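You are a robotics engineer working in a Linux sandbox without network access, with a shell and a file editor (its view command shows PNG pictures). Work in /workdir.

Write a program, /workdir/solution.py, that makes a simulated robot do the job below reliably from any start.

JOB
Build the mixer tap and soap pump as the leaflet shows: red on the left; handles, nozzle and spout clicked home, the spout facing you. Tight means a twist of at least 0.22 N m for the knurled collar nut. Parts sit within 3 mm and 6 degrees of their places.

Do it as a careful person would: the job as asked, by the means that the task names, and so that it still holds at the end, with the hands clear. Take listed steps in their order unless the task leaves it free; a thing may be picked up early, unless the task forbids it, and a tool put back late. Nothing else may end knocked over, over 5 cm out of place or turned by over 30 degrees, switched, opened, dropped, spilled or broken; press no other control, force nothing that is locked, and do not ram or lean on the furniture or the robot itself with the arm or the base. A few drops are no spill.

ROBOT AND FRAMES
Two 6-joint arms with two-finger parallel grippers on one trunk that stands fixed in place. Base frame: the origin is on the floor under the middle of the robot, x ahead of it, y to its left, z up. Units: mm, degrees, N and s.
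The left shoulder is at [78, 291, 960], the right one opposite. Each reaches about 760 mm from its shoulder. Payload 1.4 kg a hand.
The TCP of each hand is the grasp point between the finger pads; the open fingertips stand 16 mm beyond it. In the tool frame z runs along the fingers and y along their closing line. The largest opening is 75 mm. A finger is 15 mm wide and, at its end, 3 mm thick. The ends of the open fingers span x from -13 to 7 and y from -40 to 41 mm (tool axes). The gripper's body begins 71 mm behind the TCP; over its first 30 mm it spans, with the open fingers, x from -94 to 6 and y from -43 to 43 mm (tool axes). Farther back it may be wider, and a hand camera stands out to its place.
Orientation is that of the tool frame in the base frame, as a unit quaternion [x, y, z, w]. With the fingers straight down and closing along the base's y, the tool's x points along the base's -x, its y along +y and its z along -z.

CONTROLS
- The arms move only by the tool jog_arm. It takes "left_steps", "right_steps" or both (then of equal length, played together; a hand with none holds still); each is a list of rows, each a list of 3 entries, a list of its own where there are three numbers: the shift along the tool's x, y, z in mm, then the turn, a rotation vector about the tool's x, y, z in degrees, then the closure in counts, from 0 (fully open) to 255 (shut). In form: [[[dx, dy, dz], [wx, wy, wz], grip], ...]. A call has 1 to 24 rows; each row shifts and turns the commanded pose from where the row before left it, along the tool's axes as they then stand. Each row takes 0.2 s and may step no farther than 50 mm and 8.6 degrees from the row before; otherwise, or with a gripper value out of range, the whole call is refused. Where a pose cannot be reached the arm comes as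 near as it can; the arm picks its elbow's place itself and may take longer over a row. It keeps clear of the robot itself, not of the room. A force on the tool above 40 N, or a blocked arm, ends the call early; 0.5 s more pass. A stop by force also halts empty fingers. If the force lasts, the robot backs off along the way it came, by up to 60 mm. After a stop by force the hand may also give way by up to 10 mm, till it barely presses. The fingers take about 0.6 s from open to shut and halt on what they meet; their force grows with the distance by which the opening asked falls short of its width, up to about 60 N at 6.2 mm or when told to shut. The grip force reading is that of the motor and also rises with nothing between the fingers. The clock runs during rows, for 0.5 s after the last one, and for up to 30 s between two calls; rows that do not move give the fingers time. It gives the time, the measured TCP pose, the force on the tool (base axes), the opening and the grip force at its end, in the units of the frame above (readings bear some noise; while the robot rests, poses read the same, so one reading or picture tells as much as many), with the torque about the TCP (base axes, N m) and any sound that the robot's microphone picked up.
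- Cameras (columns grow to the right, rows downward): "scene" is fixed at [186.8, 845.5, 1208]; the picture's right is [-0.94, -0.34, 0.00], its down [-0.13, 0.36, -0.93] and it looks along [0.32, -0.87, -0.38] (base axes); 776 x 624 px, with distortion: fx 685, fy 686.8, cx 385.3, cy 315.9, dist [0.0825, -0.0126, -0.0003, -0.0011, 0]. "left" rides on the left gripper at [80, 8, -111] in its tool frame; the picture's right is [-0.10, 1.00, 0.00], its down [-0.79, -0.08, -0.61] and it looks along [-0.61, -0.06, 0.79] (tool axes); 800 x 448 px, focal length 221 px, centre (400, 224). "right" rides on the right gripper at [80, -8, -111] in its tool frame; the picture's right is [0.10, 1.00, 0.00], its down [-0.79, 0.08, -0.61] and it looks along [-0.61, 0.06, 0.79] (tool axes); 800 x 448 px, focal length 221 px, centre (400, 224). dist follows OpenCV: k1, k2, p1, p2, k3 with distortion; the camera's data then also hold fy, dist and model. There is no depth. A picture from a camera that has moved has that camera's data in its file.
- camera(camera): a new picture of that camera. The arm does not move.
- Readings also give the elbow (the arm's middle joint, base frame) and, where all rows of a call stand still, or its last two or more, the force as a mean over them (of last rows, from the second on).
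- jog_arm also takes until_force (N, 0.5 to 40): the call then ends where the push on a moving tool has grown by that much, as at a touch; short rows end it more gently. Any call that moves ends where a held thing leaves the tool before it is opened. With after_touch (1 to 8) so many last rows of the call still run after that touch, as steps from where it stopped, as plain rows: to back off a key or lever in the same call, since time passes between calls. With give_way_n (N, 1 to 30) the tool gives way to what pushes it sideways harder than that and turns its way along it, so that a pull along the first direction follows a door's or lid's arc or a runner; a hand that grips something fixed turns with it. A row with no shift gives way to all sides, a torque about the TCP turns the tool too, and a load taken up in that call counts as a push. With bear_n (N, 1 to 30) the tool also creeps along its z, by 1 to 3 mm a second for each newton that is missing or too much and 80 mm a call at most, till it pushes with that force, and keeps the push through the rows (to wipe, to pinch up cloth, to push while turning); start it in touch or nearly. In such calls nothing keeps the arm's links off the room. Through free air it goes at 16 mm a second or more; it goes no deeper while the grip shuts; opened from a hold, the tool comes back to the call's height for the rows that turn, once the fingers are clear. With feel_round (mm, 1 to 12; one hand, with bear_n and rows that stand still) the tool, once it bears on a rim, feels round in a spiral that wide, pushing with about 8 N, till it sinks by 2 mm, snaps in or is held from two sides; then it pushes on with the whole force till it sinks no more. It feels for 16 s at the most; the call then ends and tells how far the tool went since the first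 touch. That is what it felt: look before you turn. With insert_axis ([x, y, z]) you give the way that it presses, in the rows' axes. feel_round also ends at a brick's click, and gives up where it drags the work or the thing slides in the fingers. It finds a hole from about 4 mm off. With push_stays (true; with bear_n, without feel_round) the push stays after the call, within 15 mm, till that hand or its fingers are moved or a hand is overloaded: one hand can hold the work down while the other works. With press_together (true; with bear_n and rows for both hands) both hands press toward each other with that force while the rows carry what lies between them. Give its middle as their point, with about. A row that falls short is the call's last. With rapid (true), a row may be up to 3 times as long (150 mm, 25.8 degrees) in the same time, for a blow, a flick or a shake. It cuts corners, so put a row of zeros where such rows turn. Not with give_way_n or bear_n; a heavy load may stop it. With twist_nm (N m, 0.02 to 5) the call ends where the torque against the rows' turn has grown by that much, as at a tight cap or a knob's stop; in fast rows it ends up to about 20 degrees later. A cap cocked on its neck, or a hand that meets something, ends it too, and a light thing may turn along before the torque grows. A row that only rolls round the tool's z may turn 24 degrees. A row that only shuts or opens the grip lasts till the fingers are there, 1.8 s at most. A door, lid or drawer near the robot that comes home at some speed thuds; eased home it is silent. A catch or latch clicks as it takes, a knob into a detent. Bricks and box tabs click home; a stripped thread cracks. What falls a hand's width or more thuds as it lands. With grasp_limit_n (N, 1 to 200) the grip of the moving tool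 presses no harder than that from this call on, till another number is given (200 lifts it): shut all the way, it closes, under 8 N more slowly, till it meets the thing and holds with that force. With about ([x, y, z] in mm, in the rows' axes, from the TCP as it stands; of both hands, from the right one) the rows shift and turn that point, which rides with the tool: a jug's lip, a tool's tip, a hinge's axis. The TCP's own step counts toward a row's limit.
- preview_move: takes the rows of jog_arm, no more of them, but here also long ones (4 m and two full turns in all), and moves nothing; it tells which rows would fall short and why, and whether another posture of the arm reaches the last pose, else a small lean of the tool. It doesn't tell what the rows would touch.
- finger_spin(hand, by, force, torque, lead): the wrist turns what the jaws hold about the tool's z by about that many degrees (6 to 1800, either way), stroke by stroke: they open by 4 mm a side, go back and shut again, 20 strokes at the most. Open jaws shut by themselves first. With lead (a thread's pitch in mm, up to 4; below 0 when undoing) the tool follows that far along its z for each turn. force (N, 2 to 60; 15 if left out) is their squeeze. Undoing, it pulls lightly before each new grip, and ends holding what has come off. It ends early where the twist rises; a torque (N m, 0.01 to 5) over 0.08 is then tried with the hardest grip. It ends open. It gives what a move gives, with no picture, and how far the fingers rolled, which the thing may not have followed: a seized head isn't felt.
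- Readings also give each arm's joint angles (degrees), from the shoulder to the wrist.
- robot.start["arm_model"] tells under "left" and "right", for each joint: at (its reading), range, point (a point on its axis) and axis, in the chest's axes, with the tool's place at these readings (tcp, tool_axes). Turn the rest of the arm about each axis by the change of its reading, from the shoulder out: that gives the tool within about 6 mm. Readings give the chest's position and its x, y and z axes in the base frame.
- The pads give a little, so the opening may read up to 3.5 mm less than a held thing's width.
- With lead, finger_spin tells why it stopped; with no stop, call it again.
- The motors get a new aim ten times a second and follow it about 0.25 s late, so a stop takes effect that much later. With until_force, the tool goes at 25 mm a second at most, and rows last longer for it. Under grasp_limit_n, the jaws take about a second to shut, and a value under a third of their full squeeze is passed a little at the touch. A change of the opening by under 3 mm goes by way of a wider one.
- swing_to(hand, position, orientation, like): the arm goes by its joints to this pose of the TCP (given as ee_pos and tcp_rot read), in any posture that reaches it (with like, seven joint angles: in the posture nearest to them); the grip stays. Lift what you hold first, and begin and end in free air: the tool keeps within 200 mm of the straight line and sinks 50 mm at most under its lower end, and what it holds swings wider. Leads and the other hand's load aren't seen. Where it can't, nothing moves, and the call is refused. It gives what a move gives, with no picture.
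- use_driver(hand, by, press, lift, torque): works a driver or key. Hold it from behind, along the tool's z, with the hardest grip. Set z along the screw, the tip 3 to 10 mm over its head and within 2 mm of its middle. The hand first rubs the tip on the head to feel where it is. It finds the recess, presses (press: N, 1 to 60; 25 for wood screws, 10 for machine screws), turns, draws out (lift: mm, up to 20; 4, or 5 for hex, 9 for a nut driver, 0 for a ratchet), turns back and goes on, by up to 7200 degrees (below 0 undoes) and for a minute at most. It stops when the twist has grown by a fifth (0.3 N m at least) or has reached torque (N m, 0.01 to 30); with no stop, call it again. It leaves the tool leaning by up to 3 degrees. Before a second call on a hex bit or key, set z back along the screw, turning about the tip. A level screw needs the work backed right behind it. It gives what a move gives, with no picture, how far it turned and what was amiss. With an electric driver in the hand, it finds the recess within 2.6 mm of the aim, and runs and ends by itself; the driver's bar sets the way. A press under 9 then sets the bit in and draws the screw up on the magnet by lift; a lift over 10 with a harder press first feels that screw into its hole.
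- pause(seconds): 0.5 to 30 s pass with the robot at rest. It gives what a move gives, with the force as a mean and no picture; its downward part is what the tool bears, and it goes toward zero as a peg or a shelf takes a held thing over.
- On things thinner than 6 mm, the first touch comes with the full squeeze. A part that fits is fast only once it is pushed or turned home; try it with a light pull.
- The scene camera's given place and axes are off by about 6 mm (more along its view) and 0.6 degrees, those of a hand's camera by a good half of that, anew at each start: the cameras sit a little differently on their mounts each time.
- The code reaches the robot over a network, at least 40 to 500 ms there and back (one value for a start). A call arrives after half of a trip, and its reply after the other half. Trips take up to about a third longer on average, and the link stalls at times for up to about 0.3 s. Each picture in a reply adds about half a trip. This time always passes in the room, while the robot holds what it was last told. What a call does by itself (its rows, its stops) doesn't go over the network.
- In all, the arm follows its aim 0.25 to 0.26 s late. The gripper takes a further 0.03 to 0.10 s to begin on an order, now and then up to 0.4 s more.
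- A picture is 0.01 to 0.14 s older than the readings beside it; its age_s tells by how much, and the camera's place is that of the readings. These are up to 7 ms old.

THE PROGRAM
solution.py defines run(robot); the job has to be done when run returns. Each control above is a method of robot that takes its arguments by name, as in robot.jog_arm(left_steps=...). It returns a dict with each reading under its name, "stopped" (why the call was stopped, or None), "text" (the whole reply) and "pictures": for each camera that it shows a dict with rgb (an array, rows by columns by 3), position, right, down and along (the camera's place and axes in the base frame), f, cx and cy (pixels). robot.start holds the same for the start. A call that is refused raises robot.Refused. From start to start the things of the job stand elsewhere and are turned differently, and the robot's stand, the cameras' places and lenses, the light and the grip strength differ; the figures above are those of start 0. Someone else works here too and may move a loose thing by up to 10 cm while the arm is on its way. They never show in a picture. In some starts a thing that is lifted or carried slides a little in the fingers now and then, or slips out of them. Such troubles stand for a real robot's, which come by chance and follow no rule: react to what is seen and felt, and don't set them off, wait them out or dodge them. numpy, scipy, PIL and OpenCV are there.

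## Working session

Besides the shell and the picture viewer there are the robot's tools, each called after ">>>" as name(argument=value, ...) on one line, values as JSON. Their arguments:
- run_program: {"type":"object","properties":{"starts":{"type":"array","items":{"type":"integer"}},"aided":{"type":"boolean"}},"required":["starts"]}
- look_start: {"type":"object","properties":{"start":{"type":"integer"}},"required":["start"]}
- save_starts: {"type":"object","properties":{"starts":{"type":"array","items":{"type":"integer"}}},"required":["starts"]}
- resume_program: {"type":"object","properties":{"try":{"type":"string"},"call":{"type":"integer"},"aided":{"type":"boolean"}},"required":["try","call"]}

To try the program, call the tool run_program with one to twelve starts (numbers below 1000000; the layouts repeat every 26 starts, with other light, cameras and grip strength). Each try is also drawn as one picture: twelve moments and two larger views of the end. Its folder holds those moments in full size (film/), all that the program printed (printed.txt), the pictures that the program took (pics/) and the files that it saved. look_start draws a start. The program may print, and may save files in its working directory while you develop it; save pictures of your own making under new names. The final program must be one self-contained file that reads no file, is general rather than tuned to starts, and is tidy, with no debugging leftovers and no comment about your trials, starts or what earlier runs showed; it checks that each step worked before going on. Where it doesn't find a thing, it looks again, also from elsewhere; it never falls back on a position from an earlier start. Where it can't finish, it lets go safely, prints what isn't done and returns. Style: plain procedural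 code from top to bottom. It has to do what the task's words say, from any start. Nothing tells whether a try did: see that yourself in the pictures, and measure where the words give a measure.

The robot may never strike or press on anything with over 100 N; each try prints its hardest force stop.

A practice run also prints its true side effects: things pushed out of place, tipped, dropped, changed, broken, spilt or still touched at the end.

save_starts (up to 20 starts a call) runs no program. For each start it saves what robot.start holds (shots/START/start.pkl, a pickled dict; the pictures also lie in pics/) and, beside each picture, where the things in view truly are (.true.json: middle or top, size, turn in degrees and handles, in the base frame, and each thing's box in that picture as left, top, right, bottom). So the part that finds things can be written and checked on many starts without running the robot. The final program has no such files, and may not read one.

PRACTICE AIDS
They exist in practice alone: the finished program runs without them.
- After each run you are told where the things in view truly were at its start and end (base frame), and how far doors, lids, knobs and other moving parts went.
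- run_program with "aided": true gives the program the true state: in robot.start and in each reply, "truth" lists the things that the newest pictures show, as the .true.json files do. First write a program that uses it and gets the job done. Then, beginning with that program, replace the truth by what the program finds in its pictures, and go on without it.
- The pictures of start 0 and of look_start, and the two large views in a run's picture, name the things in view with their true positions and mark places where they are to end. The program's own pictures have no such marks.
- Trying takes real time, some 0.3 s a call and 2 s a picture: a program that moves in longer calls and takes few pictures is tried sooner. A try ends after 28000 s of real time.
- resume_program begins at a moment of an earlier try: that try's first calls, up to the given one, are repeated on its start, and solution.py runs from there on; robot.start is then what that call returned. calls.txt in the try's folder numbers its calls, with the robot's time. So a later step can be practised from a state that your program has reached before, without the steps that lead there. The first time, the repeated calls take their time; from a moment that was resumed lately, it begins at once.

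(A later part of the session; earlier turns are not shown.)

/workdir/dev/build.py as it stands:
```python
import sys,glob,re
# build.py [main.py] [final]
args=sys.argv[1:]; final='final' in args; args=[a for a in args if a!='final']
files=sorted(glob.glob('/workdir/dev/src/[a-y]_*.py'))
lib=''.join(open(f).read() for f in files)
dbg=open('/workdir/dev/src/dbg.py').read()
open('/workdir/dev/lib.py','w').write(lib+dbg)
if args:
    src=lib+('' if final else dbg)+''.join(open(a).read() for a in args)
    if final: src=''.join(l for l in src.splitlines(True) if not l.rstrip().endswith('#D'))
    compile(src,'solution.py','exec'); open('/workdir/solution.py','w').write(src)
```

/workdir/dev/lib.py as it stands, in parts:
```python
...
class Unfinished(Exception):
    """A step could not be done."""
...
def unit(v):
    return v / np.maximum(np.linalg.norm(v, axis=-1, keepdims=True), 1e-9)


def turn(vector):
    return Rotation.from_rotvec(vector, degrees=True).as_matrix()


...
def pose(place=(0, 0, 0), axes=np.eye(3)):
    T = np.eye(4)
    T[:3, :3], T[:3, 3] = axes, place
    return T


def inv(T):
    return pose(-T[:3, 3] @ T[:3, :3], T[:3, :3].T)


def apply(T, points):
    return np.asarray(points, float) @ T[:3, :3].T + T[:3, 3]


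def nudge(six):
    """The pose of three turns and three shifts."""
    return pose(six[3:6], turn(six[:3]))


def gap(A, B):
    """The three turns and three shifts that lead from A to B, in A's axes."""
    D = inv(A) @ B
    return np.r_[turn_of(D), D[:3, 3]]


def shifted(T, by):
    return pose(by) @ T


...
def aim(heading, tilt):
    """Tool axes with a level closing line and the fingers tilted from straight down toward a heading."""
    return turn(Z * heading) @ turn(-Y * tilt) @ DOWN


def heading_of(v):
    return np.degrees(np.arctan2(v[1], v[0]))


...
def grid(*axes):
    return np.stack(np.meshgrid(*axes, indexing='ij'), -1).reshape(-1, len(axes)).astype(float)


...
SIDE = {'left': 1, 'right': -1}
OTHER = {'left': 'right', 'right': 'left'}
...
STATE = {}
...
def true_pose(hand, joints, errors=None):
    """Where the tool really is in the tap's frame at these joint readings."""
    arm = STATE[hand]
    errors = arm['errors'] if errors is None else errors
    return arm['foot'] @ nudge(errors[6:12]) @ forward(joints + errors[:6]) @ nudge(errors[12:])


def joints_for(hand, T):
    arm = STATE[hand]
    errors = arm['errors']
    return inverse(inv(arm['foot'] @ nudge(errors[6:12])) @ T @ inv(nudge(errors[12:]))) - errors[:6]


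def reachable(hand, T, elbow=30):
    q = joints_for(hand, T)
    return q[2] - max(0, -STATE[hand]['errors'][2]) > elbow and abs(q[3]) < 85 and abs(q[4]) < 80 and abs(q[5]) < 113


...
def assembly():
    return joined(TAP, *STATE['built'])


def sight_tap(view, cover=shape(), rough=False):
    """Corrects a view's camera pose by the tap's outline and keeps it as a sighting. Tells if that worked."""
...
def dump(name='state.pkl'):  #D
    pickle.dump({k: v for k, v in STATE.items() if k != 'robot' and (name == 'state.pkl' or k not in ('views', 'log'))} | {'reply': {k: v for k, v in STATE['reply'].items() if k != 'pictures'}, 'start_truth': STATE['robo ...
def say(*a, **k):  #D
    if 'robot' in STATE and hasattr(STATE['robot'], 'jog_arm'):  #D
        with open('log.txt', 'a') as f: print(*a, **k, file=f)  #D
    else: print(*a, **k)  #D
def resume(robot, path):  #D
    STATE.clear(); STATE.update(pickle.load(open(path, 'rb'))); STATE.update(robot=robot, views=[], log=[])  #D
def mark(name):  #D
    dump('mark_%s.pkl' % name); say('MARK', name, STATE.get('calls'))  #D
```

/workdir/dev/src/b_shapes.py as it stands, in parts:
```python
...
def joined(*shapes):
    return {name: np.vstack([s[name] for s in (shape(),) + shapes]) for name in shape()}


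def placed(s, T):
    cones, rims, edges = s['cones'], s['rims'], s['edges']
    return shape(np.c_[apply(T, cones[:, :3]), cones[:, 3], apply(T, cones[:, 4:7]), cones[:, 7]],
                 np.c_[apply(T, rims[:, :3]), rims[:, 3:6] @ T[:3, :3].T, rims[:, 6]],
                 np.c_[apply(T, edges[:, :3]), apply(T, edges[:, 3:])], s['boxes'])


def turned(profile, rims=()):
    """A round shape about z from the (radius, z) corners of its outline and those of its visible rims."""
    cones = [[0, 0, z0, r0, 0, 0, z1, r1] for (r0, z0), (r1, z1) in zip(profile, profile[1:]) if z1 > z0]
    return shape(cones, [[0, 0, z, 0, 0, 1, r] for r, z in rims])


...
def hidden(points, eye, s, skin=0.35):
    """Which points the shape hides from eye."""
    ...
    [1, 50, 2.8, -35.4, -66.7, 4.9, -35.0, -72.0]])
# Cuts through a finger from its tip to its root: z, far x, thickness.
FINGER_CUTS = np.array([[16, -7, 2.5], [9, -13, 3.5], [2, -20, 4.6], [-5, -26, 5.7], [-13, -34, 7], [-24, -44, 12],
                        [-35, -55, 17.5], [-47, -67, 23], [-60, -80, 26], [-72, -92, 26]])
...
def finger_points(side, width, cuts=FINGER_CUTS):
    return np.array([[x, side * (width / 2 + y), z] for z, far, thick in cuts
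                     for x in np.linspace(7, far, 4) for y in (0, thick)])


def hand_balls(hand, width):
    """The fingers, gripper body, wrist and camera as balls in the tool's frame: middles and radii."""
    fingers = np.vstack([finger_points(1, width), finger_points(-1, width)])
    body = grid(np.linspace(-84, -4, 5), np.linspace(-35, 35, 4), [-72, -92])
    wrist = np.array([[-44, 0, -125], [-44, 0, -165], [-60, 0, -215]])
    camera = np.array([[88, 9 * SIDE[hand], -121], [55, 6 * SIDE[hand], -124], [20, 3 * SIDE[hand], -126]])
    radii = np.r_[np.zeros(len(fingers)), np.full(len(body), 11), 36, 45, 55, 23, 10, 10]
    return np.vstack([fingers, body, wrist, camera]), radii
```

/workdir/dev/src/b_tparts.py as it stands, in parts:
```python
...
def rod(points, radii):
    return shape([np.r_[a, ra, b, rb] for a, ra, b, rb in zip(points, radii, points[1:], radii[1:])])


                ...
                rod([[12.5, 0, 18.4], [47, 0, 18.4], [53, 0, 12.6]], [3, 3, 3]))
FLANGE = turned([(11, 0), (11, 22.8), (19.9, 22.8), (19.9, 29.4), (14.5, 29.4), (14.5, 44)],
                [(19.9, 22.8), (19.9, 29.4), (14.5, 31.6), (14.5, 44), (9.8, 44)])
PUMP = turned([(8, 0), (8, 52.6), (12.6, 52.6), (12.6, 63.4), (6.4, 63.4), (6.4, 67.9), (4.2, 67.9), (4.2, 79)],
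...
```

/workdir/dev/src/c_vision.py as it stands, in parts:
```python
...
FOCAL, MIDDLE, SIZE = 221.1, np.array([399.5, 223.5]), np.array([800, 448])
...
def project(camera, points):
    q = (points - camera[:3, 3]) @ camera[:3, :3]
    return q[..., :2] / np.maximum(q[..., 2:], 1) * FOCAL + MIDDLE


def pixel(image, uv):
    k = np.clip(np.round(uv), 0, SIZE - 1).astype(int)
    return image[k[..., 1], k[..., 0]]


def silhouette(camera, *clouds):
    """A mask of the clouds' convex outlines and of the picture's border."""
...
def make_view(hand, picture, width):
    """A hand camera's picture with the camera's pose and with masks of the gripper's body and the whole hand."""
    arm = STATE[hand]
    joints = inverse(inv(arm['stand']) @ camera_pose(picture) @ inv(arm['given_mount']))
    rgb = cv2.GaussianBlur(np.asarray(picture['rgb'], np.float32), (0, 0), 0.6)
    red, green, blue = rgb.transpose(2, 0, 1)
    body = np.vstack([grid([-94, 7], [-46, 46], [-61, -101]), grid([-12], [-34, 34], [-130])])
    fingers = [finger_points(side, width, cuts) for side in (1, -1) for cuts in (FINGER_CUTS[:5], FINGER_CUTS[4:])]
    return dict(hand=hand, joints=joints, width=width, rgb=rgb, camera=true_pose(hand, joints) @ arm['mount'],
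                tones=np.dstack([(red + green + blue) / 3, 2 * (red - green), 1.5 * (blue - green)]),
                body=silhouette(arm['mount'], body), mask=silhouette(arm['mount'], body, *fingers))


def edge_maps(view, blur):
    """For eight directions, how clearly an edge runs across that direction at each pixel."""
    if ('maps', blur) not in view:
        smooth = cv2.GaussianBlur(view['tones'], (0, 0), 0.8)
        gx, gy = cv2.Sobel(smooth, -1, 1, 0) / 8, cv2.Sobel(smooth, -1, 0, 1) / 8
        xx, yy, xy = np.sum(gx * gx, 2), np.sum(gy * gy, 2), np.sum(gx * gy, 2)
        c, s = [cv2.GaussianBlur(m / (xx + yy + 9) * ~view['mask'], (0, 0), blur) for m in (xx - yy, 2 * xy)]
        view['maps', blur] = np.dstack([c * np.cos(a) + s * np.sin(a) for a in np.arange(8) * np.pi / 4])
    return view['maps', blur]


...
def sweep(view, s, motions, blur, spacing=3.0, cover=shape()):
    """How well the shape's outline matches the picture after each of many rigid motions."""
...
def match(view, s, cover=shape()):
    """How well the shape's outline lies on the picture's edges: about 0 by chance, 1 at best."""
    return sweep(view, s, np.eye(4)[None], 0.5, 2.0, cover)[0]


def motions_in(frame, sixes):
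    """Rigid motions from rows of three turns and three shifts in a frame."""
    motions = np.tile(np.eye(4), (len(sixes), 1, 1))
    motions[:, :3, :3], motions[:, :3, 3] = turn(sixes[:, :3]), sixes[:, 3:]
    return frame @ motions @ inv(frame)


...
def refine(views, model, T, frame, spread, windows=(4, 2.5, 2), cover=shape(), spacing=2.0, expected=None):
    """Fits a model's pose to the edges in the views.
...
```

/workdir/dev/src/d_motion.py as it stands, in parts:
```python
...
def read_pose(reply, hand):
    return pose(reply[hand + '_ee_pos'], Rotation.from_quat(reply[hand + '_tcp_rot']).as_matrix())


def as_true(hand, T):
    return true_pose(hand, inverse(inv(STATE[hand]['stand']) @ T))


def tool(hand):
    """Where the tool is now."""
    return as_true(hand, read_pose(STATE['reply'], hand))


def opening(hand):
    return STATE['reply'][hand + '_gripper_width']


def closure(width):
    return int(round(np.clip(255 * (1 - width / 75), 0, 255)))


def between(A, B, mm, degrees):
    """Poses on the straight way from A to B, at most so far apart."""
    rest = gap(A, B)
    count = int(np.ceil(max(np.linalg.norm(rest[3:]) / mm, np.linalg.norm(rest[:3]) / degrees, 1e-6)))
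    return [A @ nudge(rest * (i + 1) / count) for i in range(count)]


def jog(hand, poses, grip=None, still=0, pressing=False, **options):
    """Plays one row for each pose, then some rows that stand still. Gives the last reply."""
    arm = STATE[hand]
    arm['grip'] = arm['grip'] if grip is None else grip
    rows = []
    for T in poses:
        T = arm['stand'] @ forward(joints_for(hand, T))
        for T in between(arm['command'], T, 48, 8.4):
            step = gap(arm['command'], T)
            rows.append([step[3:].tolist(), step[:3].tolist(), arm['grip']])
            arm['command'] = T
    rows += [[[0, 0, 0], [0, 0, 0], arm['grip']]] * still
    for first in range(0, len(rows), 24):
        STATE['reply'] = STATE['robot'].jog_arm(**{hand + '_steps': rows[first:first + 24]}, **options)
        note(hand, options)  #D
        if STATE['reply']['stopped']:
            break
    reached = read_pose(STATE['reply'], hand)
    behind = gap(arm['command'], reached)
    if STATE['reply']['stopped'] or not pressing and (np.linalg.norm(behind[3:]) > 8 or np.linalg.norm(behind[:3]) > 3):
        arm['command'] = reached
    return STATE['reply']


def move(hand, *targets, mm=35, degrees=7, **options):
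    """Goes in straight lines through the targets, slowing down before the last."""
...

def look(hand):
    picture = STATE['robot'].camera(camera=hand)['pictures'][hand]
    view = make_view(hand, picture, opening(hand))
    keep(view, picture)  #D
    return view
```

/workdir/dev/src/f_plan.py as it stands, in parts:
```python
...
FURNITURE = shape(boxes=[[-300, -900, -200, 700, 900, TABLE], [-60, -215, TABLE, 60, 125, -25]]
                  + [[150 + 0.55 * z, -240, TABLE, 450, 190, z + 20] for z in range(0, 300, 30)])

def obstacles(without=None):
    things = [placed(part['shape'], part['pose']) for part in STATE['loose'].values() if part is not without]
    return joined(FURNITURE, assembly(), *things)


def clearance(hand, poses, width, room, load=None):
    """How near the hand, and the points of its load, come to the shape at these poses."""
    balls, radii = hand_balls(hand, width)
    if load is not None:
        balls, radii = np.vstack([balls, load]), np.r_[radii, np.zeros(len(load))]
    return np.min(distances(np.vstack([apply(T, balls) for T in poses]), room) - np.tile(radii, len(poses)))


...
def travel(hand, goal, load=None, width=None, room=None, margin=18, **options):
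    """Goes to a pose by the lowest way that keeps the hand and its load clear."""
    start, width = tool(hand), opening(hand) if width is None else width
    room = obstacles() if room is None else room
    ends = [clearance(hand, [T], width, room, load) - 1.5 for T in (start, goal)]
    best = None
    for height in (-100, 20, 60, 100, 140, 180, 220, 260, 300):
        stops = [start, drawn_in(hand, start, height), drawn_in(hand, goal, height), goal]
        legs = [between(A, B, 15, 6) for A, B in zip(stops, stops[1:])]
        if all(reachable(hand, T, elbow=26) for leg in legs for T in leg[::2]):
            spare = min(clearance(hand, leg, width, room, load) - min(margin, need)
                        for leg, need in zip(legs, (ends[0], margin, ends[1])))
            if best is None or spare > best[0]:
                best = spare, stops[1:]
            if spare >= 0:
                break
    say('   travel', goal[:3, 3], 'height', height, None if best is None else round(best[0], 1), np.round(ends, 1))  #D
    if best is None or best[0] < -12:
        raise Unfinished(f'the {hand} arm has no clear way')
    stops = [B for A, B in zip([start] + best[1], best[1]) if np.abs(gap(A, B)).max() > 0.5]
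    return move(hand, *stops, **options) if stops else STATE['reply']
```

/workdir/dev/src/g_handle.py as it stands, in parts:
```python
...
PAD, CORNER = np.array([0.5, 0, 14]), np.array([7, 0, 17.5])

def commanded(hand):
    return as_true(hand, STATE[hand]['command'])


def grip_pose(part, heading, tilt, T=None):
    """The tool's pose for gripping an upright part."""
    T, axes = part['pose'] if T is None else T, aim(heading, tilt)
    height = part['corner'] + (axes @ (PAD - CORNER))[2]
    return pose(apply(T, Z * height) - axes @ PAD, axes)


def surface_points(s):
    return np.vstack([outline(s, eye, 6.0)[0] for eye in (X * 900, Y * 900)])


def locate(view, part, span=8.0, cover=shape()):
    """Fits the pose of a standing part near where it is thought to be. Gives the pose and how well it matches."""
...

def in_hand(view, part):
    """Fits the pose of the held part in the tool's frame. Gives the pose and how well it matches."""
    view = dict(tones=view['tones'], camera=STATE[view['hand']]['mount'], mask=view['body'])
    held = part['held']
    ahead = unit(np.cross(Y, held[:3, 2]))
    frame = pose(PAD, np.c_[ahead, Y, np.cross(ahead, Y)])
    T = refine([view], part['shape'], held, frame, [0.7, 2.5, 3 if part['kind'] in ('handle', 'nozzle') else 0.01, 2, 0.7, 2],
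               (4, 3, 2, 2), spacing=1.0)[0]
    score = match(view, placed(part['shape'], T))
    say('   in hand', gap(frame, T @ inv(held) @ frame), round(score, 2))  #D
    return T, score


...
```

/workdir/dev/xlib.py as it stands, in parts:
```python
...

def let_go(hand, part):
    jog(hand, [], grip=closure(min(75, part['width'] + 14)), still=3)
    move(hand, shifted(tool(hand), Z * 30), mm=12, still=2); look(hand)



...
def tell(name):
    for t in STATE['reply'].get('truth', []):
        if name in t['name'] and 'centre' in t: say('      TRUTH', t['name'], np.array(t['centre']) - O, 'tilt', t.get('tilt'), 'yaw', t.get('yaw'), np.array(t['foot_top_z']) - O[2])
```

View /workdir/pics/a.png

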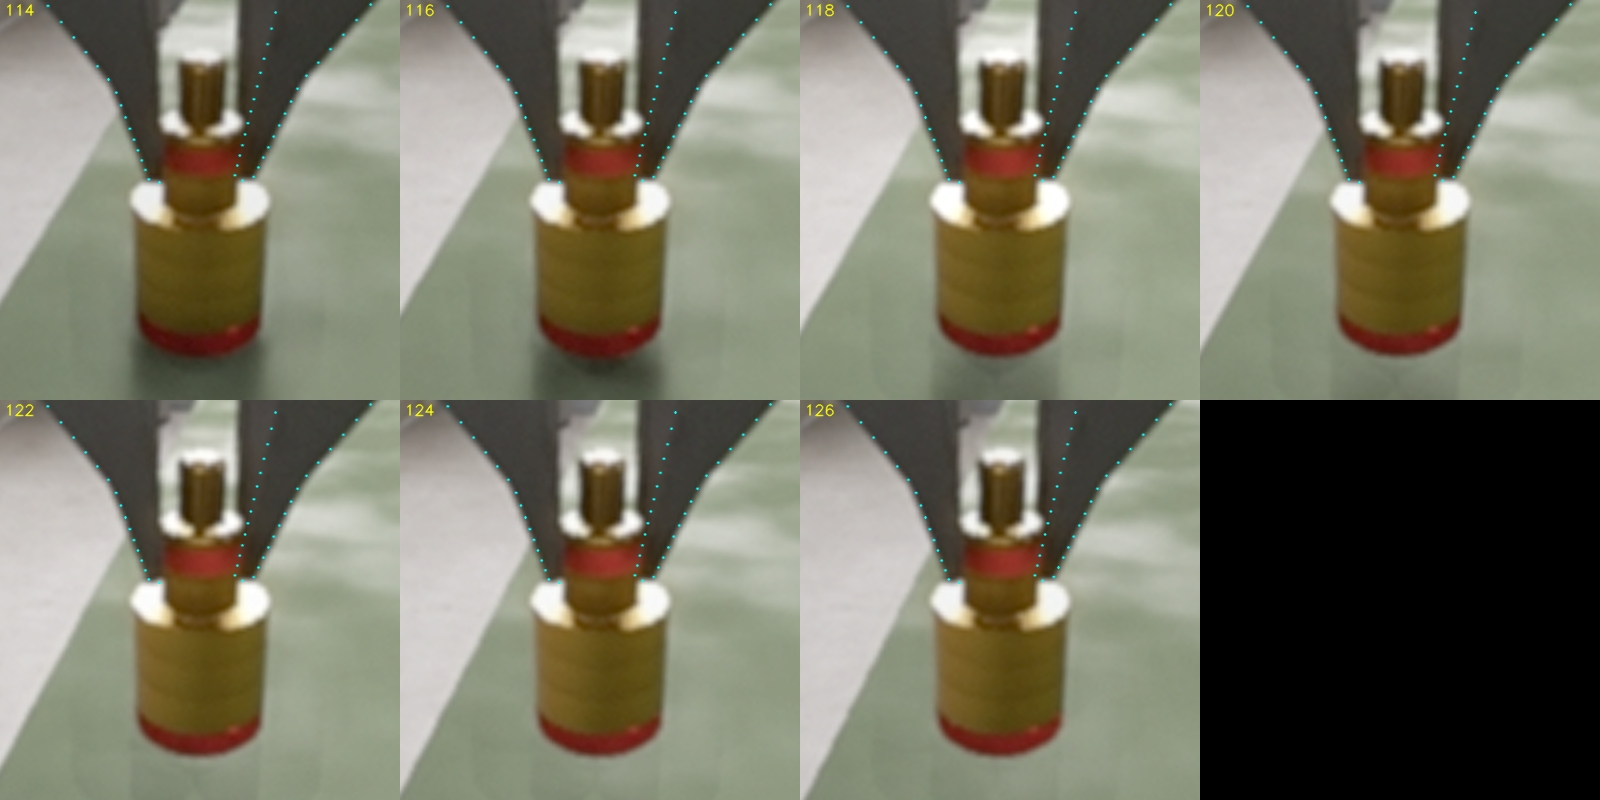

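```bash
cd /workdir/dev; cat dims.py; python3 - <<'E'
import re
p='src/d_motion.py'; s=open(p).read()
s=s.replace("def jog(hand, poses, grip=None, still=0, pressing=False, **options):","def jog(hand, poses, grip=None, still=0, **options):")
s=s.replace("""    reached = read_pose(STATE['reply'], hand)
    behind = gap(arm['command'], reached)
    if STATE['reply']['stopped'] or not pressing and (np.linalg.norm(behind[3:]) > 8 or np.linalg.norm(behind[:3]) > 3):
        arm['command'] = reached
    return""","""    if STATE['reply']['stopped']:
        arm['command'] = read_pose(STATE['reply'], hand)
    return""")
s=s.replace("""def look(hand):
    picture = STATE['robot'].camera(camera=hand)['pictures'][hand]
    view = make_view(hand, picture, opening(hand))
""","""def commanded(hand):
    return as_true(hand, STATE[hand]['command'])


def settle(hand, T, rise=10):
    \"\"\"Comes down to a pose with every joint arriving from the same side, so that friction and play repeat.\"\"\"
    start = true_pose(hand, joints_for(hand, shifted(T, Z * rise)) + [0.6, 0, 0, 0, -1, 1])
    way = between(commanded(hand), start, 15, 5)
    return jog(hand, way + [start, shifted(T, Z * 0.6 * rise), shifted(T, Z * 0.2 * rise), T], still=2)


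def look(hand):
    picture = STATE['robot'].camera(camera=hand)['pictures'][hand]
    view = make_view(hand, picture, opening(hand))
""")
open(p,'w').write(s)
p='src/c_vision.py'; s=open(p).read()
s=s.replace("""    body = np.vstack([grid([-94, 7], [-46, 46], [-61, -101]), grid([-12], [-34, 34], [-130])])
    fingers = [finger_points(side, width, cuts) for side in (1, -1) for cuts in (FINGER_CUTS[:5], FINGER_CUTS[4:])]
""","")
s=s.replace("body=silhouette(arm['mount'], body), mask=silhouette(arm['mount'], body, *fingers))",
"""body=silhouette(arm['mount'], BODY),
                mask=silhouette(arm['mount'], BODY, *finger_clouds(1, width), *finger_clouds(-1, width)))""")
s=s.replace("""def edge_maps(""","""def masked(view, mask):
    return dict({key: view[key] for key in view if isinstance(key, str)}, mask=mask)


def edge_maps(""")
open(p,'w').write(s)
p='src/b_shapes.py'; s=open(p).read()
s=s.replace("""def hand_balls(""","""def finger_clouds(side, width):
    return [finger_points(side, width, cuts) for cuts in (FINGER_CUTS[:5], FINGER_CUTS[4:])]


def hand_balls(""")
s=s.replace("""# Cuts through""","""BODY = np.vstack([grid([-94, 7], [-46, 46], [-61, -101]), grid([-12], [-34, 34], [-130])])
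# Cuts through""")
open(p,'w').write(s)
p='src/b_tparts.py'; s=open(p).read()
s=s.replace("FLANGE = turned([(11, 0), (11, 22.8)","FLANGE = turned([(11.5, 0), (11.5, 22.8)").replace("[(19.9, 22.8), (19.9, 29.4), (14.5, 31.6)","[(11.5, 0.5), (19.9, 22.8), (19.9, 29.4), (14.5, 31.6)")
open(p,'w').write(s)
p='src/f_plan.py'; s=open(p).read()
s=s.replace("""def obstacles(without=None):
    things = [placed(part['shape'], part['pose']) for part in STATE['loose'].values() if part is not without]
    return joined(FURNITURE, assembly(), *things)
""","""def arm_shape(hand):
    \"\"\"The room that a hand, its camera and its forearm take up now.\"\"\"
    T, spread = tool(hand), opening(hand) / 2
    elbow = apply(STATE[hand]['foot'] @ inv(STATE[hand]['stand']), STATE['reply'][hand + '_elbow'])
    fingers, body, wrist, stalk, camera = apply(T, [[0, 0, 18], [-44, 0, -65], [-44, 0, -250], [0, 0, -125], [110, 0, -120]])
    return joined(rod([fingers, body, wrist, elbow], [spread + 8, 68, 50, 50]), rod([stalk, camera], [20, 28]))


def obstacles(hand, without=None):
    things = [placed(part['shape'], part['pose']) for part in STATE['loose'].values() if part is not without]
    return joined(FURNITURE, assembly(), arm_shape(OTHER[hand]), *things)
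""")
s=s.replace("room = obstacles() if","room = obstacles(hand) if")
s=s.replace("""    start, width = tool(hand)""","""    if np.linalg.norm(gap(commanded(hand), tool(hand))[3:]) > 4:
        STATE[hand]['command'] = read_pose(STATE['reply'], hand)
    start, width = tool(hand)""")
s+='''

def go_home(hand):
    arm = STATE[hand]
    travel(hand, arm['foot'] @ pose((190, 70 * SIDE[hand], 50), aim(20 * SIDE[hand], 15)))


def watch(hand, point):
    """Brings a hand's camera to where it best sees how far a point is from the other hand."""
    mount, room = STATE[hand]['mount'], obstacles(hand)
    ahead = turn(Z * heading_of(tool(OTHER[hand])[:3, 1])) @ -Y
    screen = joined(assembly(), arm_shape(OTHER[hand]))
    options = []
    for around, far, climb, aside, tilt in grid(np.arange(50, 101, 12.5), [130, 160, 195, 235, 290, 350], [18, 28, 38],
                                                [0, 20, 35, 48], [20, 35, 50]):
        heading = heading_of(ahead) - SIDE[hand] * around
        eye = point - turn(Z * heading) @ turn(Y * climb) @ X * far
        axes = aim(heading + SIDE[hand] * aside, tilt)
        T = pose(eye - axes @ mount[:3, 3], axes)
        uv = project(T @ mount, [point, point + ahead, point + Z * 30, point - Z * 30])
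        if np.all(np.abs(uv - MIDDLE) < MIDDLE - 45):
            options.append((abs(np.cross(uv[1] - uv[0], unit(uv[2] - uv[0]))) * (1 - climb / 120), T))
    own = silhouette(mount, BODY, *finger_clouds(1, 0), *finger_clouds(-1, 0))
    around = point + grid([-1, 1], [0], [0]) * 0 + np.array([ahead * 25, ahead * -25, Z * 0])
    for score, T in sorted(options, key=lambda option: -option[0]):
        if (reachable(hand, T, elbow=36) and not pixel(own, project(T @ mount, around)).any()
                and not hidden(around, (T @ mount)[:3, 3], screen).any() and clearance(hand, [T], 0, room) > 25):
            say('   watch', round(score, 2), (T @ mount)[:3, 3])  #D
            return travel(hand, T, width=0, grip=255, still=2)
    raise Unfinished(f'the {hand} camera cannot get a side view')
'''
s=s.replace("around = point + grid([-1, 1], [0], [0]) * 0 + np.array([ahead * 25, ahead * -25, Z * 0])","around = point + np.outer([-25, 0, 25], ahead)")
s=s.replace("abs(np.cross(uv[1] - uv[0], unit(uv[2] - uv[0])))","abs(np.linalg.det([uv[1] - uv[0], unit(uv[2] - uv[0])]))")
open(p,'w').write(s)
p='src/g_handle.py'; s=open(p).read()
s=s.replace("""def commanded(hand):
    return as_true(hand, STATE[hand]['command'])


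""","")
s=s[:s.index('def in_hand')]+'''def tool_in(view):
    return view['camera'] @ inv(STATE[view['hand']]['mount'])


def own_view(hand, part):
    """A picture by the hand that holds the part, with the camera's pose corrected by the tap."""
    view = look(hand)
    if not sight_tap(view, placed(part['shape'], tool(hand) @ part['held'])):
        raise Unfinished(f'the {hand} camera lost sight of the tap')
    return view


def side_view(hand, part):
    """A picture of the held part by the other hand, with the gripper and its nearer finger masked."""
    view, T = look(OTHER[hand]), tool(hand)
    near = np.sign(apply(inv(T), view['camera'][:3, 3])[1])
    clouds = [apply(T, cloud) for cloud in [BODY] + finger_clouds(near, opening(hand))]
    view = masked(view, view['mask'] | silhouette(view['camera'], *clouds))
    if not sight_tap(view, placed(part['shape'], T @ part['held'])):
        raise Unfinished(f'the {OTHER[hand]} camera lost sight of the tap')
    return view


def measure_held(hand, part):
    """Finds how the part sits in the fingers from both hands' pictures. Gives its pose and how well it matches."""
    own = own_view(hand, part)
    views, T = [masked(own, own['body']), side_view(hand, part)], tool_in(own)
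    guess, cover = T @ part['held'], assembly()
    frame = pose(apply(T, PAD), turn(Z * (heading_of(T[:3, 1]) - 90)))
    span = np.arange(-7, 7.1)
    motions = motions_in(frame, grid([0], span * 2, [0], span, [0], span))
    start = motions[np.argmax(sum(sweep(view, placed(part['shape'], guess), motions, 1, 1.5, cover) for view in views))]
    spread = [1, 6, 4 if part['kind'] in ('handle', 'nozzle') else 0.01, 5, 1, 5]
    found = refine(views, part['shape'], start @ guess, frame, spread, (3, 2.5, 2, 2), cover, 1.0, expected=guess)[0]
    scores = [match(view, placed(part['shape'], found), cover) for view in views]
    say('   held', gap(frame, found @ inv(guess) @ frame), np.round(scores, 2), 'at', found[:3, 3], found[:2, 2] * 57.3)  #D
    STATE.setdefault('fits', []).append(dict(kind=part['kind'], pose=found, views=[(v['call'], v['camera']) for v in views]))  #D
    part['held'] = inv(T) @ found
    return found, min(scores)


def pick(hand, part, heading, tilt):
    wide = min(75, part['width'] + 20)
    travel(hand, shifted(grip_pose(part, heading, tilt), Z * 45), grip=closure(wide), still=2)
    for lift in (20, 0):
        view = look(hand)
        T, score = locate(view, part)
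        say('   locate', gap(part['pose'], T), round(score, 2))  #D
        part['pose'] = T
        goal = shifted(grip_pose(part, heading, tilt), Z * lift)
        move(hand, goal @ inv(tool(hand)) @ commanded(hand), mm=15, still=2)
    if np.linalg.norm(gap(goal, tool(hand))[3:]) > 1.5:
        move(hand, goal @ inv(tool(hand)) @ commanded(hand), still=2)
    for force in (7, 25, 200):
        jog(hand, [], grip=255, still=2, grasp_limit_n=force)
    if abs(opening(hand) + 2 - part['width']) > 3:
        raise Unfinished('no grip')
    part['held'] = inv(tool(hand)) @ part['pose']
    part['held'][1, 3] = 0


def line_up(hand, part, goal, now, rounds=6, tolerance=0.45):
    """Steers the held part from its measured pose to a goal, by what the hand's camera sees of the tap."""
    for attempt in range(rounds):
        miss = gap(goal, now)
        say('   miss', miss)  #D
        if attempt and np.hypot(*miss[3:5]) < tolerance + 0.05 * attempt and np.hypot(*miss[:2]) < 1:
            break
        if np.abs(miss).max() > 25:
            raise Unfinished('the part is far off')
        share = 1 if attempt < 2 else 0.7
        settle(hand, now @ nudge(share * gap(now, goal)) @ inv(now) @ commanded(hand))
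        now = tool_in(own_view(hand, part)) @ part['held']
    return now
'''
open(p,'w').write(s)
s=open('xlib.py').read()
a=s.index('def put'); b=s.index('def let_go')
s=s[:a]+'''def take(hand, name, ph, tilt):
    part = STATE['loose'][name]; STATE['tag'] = name
    for i in range(3):
        pick(hand, part, ph, tilt)
        del STATE['loose'][name]
        r = move(hand, shifted(commanded(hand), Z * {'pump': 70}.get(name, 35)), mm=12, still=2)
        if opening(hand) > part['width'] - 6: return part
        STATE['loose'][name] = part; say('LOST'); tell(part['kind'])
    raise Unfinished('lost')


def bring(hand, part, xy, z, heading):
    yaw = heading_of((tool(hand) @ part['held'])[:3, 0]) + heading - (heading_of(tool(hand)[:3, 1]) - 90)
    goal = pose((xy[0], xy[1], z + 4), turn(Z * yaw))
    T = shifted(goal, Z * 7) @ inv(part['held'])
    travel(hand, shifted(T, Z * 10), load=apply(part['held'], surface_points(part['shape'])))
    settle(hand, T)
    watch(OTHER[hand], goal[:3, 3] + Z * 10)
    now, sc = measure_held(hand, part); tell(part['kind'])
    now = line_up(hand, part, goal, now)
    now, sc = measure_held(hand, part); tell(part['kind'])
    STATE['part'], STATE['now'] = part, now
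    return now


def lower(hand, part, now, depth, step=4, limit=9):
    z0 = tool(hand)[2, 3] - now[2, 3]
    for i in range(int(depth // step)):
        r = move(hand, shifted(commanded(hand), -Z * step), mm=2, still=3)
        say('      base z', round(tool(hand)[2, 3] - z0, 1))
        if r['stopped'] or r[hand + '_mean force'][2] > limit: break
    tell(part['kind']); look(hand); look(OTHER[hand])


def finish(hand, part, xy, z=None):
    let_go(hand, part); look(OTHER[hand]); tell(part['kind'])
    if z is not None: STATE['built'].append(placed(part['shape'], pose((*xy, z))))
    go_home(OTHER[hand])


'''+s[b:]
open('xlib.py','w').write(s)
E
cat > x2.py <<'E'


def run(robot):
    resume(robot, '/workdir/runs/009_start0/mark_calibrated.pkl')
    try:
        for h, name, ph, xy, z, depth, heading, seat in (('right', 'flange', 0, (0, -170), 0, 36, 16, -22.8), ('right', 'bush', -20, (0, 0), 62.2, 32, 33, 36.2), ('left', 'red cartridge', 10, (0, 75), 61.4, 40, -24, None)):
            part = take(h, name, ph, 35); now = bring(h, part, xy, z, heading); mark(part['kind'])
            lower(h, part, now, depth); finish(h, part, xy, seat); go_home(h); mark(part['kind'] + '_done')
    except Unfinished as e: print(e)
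    finally:
        dump()
E
python3 build.py xlib.py x2.py
```

```text
from vw import *
import sys
def rod(points,radii): return shape([np.r_[a,ra,b,rb] for a,ra,b,rb in zip(points,radii,points[1:],radii[1:])])
def cart(p): return turned([(p['R'],0),(p['R'],p['h1']),(p['r2'],p['h1']),(p['r2'],p['h2']),(p['r3'],p['h2']),(p['r3'],p['H'])],[(p['R'],p['b0']),(p['R'],p['h1']),(p['r2'],p['b1']),(p['r2'],p['b2']),(p['r2'],p['h2']),(p['r3'],p['H']),(p['r2'],p['h1'])])
def nut(p): return turned([(p['R'],0),(p['R'],p['h1']),(p['r2'],p['H'])],[(p['R'],p['b']),(p['R'],p['h1']),(p['r2'],p['H']),(p['ri'],p['H'])])
def shroud(p): return turned([(p['R'],0),(p['R'],p['h1']),(p['r2'],p['h2']),(p['ri'],p['H'])],[(p['R'],0),(p['R'],p['h1']),(p['r2'],p['h2']),(p['ri'],p['H'])])
def ring(p): return turned([(p['R'],0),(p['R'],p['h1']),(p['r2'],p['H'])],[(p['R'],0),(p['R'],p['h1']),(p['r2'],p['H']),(p['ri'],p['H'])])
def bush(p): return turned([(p['r1'],0),(p['r1'],p['h1']),(p['R'],p['h1']),(p['R'],p['H'])],[(p['r1'],p['b']),(p['R'],p['h1']),(p['R'],p['H']),(p['ri'],p['H'])])
def handle(p):
    hub=turned([(p['R'],0),(p['R'],p['h1']),(p['r2'],p['h2'])],[(p['R'],0),(p['R'],p['h1']),(p['r2'],p['h2']),(p['rb'],p['H'])])
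    arm=rod([[x,0,p['za']] for x in(p['R'],p['x1'],p['x2'],p['x3'],p['L'])],[p['ra'],p['ra2'],p['rk'],p['rk'],p['re']])
    return joined(hub,*[placed(arm,pose(axes=turn(Z*a))) for a in(0,90,180,270)])
def nozzle(p):
    return joined(turned([(p['R'],0),(p['R'],p['h1']),(p['r2'],p['H'])],[(p['R'],0),(p['R'],p['h1']),(p['r2'],p['H'])]),rod([[p['R'],0,p['z1']],[p['x2'],0,p['z2']],[p['x3'],0,p['z3']]],[p['ra']]*3))
def flange(p): return turned([(p['R'],p['h0']),(p['R'],p['h1']),(p['r2'],p['h1']),(p['r2'],p['H'])],[(p['R'],p['h0']),(p['R'],p['h1']),(p['r2'],p['h2']),(p['r2'],p['H']),(p['ri'],p['H'])])
def pump(p): return turned([(p['R'],p['h0']),(p['R'],p['h1']),(p['r2'],p['h1']),(p['r2'],p['h2']),(p['r3'],p['h2']),(p['r3'],p['H'])],[(p['R'],p['h0']),(p['R'],p['h1']),(p['r2'],p['h1b']),(p['r2'],p['h2']),(p['r3'],p['H'])])
M={'cartridge':(cart,dict(R=12,H=51,h1=22,r2=7.5,h2=38,r3=4.5,b0=3,b1=29,b2=35)),
'nut':(nut,dict(R=21,H=14,h1=13,r2=20,ri=8,b=.5)),'shroud':(shroud,dict(R=24.5,H=25,h1=17,r2=17,h2=23,ri=8)),'ring':(ring,dict(R=21,H=13,h1=11,r2=19,ri=10.5)),
'bush':(bush,dict(R=17,H=35,r1=13,h1=26,ri=10.5,b=.5)),'handle':(handle,dict(R=11.5,H=27.5,h1=24,r2=10,h2=27,rb=7.5,za=17,x1=24,x2=27,x3=30,L=33,ra=4.5,ra2=4.3,rk=6,re=3.5)),
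'nozzle':(nozzle,dict(R=12.5,H=24,h1=23,r2=11.5,z1=18,x2=48,z2=20,x3=53,z3=14,ra=3.5)),
'flange':(flange,dict(R=20,H=44,h0=22,h1=29,r2=15,h2=31,ri=10)),'soap pump':(pump,dict(R=12.5,H=79,h0=52,h1=62,h1b=63,r2=6.5,h2=67,r3=4.5))}
def collect(runs,name,maxd=190):
    out=[]
    for run in runs:
        S=load(run)
        for k,t in S['truth'].items():
            if not k[0].endswith(name): continue
            c=np.array(t['centre'])-O; yaw=t['yaw']-90; c[2]=t['foot_top_z'][0]-O[2]
            if name=='nozzle': c=c-turn(Z*yaw)@X*21.5
            for v in S['views']:
                d=np.linalg.norm(v['camera'][:3,3]-c-Z*t['size'][2]*.7); uv=project(v['camera'],c+Z*t['size'][2]*.7)
                if d<maxd and 20<uv[1]<215 and 100<uv[0]<700: out.append([view_of(v),pose(c,turn(Z*yaw)),rgb_of(v),d,t['size'][2]])
    return out
def fitdims(name,V,fixed=('R','H')):
    f,p=M[name]; p=dict(p); p0=dict(p); keys=list(p); sig=np.array([.15 if k in fixed else 1.5 for k in keys])
    for v in V:
        s=np.arange(-7,7.1,.7); F=pose(v[1][:3,3]); mo=motions_in(F,grid([0],[0],[0],s,s,[-2,0,2])); v.append(v[1])
        v[1]=mo[sweep(v[0],placed(f(p),v[1]),mo,1.,1.5).argmax()]@v[1]
    for W in(4,3,3,2.5,2,2,2):
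        H=np.diag(.6/sig**2); g=-H@np.array([p[k]-p0[k] for k in keys])
        for v in V:
            view=v[0]; F=pose(v[1][:3,3]); sp=np.array([.5,.5,4 if name in('handle','nozzle') else .01,4,4,2])
            v[1],sc,info=refine([view],f(p),v[1],F,sp,(W,),spacing=1.,expected=v[5])
            s=placed(f(p),v[1]); eye=view['camera'][:3,3]; P,D=outline(s,eye,1.); uv=project(view['camera'],P); n=unit((project(view['camera'],P+.5*D)-uv)[:,::-1]*[-1,1]); ok=~pixel(view['mask'],uv)&~hidden(P,eye,s)
            J=[]
            for k in keys:
                for e in(1e-4,-1e-4):
                    Q,_=outline(placed(f({**p,k:p[k]+e}),v[1]),eye,1.)
                    if len(Q)==len(P): break
                J.append(((project(view['camera'],Q)-uv)*n).sum(1)/e)
            Jp=np.array([((project(view['camera'],apply(F@nudge(d*1e-3)@inv(F),P))-uv)*n).sum(1)/1e-3 for d in np.eye(6)]).T[ok]; J=np.array(J).T[ok]
            off,w=edges_near(view,uv[ok],n[ok],W); k_=w*np.exp(-.5*(off/max(.7,W/3))**2); k_/=k_.sum(1,keepdims=True)+.15; a=k_.sum(1); r=(k_*off).sum(1)
            A=(Jp*a[:,None]).T@Jp+np.diag(.6/sp**2); B=(J*a[:,None]).T@Jp
            pr=-np.diag(.6/sp**2)@gap(np.eye(4),inv(F)@v[1]@inv(v[5])@F)
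            H+=(J*a[:,None]).T@J-B@np.linalg.solve(A,B.T); g+=J.T@r-B@np.linalg.solve(A,Jp.T@r+pr)
        for k,d in zip(keys,np.linalg.solve(H,g)): p[k]+=d
    print(name,len(V),{k:round(float(x),1) for k,x in p.items()})
    V.sort(key=lambda v:v[3]); ims=[]
    print('   match',np.round([match(v[0],placed(f(p),v[1])) for v in V[:8]],2),'off',np.std([v[1][:3,3]-v[5][:3,3] for v in V],0),np.mean([v[1][:3,3]-v[5][:3,3] for v in V],0))
    for v in V[:3:2]:
        im,pr=virtual(v[2],v[0]['camera'],v[1][:3,3]+Z*(v[4]-min(v[4]/2,20)),40 if name in('handle','nozzle') else 32,400); dots(im,pr(edge_samples(v[0],placed(f(p),v[1]),shape(),1.5)[0])); ims.append(im)
    return ims
if __name__=='__main__':
    ims=[]
    for name in M: ims+=fitdims(name,collect(('007_start0','007_start9'),name,230 if name=='nozzle' else 180))
    sheet(ims,5)
```

>>> resume_program(try="009_start0", call=36, aided=true)

```text
start 0: the program ran to its end; ended at 237 s after 105 calls; force stops 0; side effects: none; picture: runs/014_start0/film.png
truly, at the start (base frame, mm): red tap cartridge middle [468.0, 380.0, 755.0], turned -70.0 degrees; valve shroud middle [600.0, 255.0, 742.0], turned -60.0 degrees; blue tap cartridge middle [424.0, 201.0, 755.0], turned -74.0 degrees; valve shroud middle [519.0, 246.0, 742.0], turned -111.0 degrees; spout bush middle [395.0, -346.0, 747.0], turned -61.0 degrees; spout trim ring middle [410.0, -409.0, 736.0], turned -80.0 degrees; soap pump flange middle [370.0, -275.0, 760.0], turned -90.0 degrees; soap pump middle [440.0, -275.0, 778.0], turned -90.0 degrees; knurled collar nut middle [408.0, 322.0, 737.0], turned -112.0 degrees; red cross handle middle [708.0, 268.0, 744.0], turned -38.0 degrees; knurled collar nut middle [392.0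, 103.0, 737.0], turned -87.0 degrees; blue cross handle middle [646.0, 99.0, 744.0], turned -62.0 degrees; swivel spout middle [559.0, -313.0, 842.0], turned 50.0 degrees; soap nozzle middle [489.0, -408.0, 742.0], turned 82.0 degrees
truly, at the end (base frame, mm): red tap cartridge middle [540.0, 90.0, 856.0], turned -102.0 degrees; valve shroud middle [600.0, 255.0, 742.0], turned -60.0 degrees; blue tap cartridge middle [424.0, 201.0, 755.0], turned -74.0 degrees; valve shroud middle [519.0, 246.0, 742.0], turned -111.0 degrees; spout bush middle [540.0, 15.0, 848.0], turned -9.0 degrees; spout trim ring middle [410.0, -409.0, 736.0], turned -80.0 degrees; soap pump flange middle [541.0, -154.0, 795.0], turned -75.0 degrees; soap pump middle [440.0, -275.0, 778.0], turned -90.0 degrees; knurled collar nut middle [408.0, 322.0, 737.0], turned -112.0 degrees; red cross handle middle [708.0, 268.0, 744.0], turned -38.0 degrees; knurled collar nut middle [392.0, 103.0, 737.0], turned -87.0 degrees; blue cross handle middle [646.0, 99.0, 744.0], turned -62.0 degrees; swivel spout middle [559.0, -313.0, 842.0], turned 50.0 degrees; soap nozzle middle [489.0, -408.0, 742.0], turned 82.0 degrees; concrete sample middle [380.0, -575.0, 738.0], turned -87.0 degrees; oak sample middle [490.0, -575.0, 738.0], turned -94.0 degrees
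truly, parts that move: brown mailer left inner wall turns from 90 (shut) to 0 (open) degrees: 0 at the start, 0 to 0 on the way, 0 at the end
```

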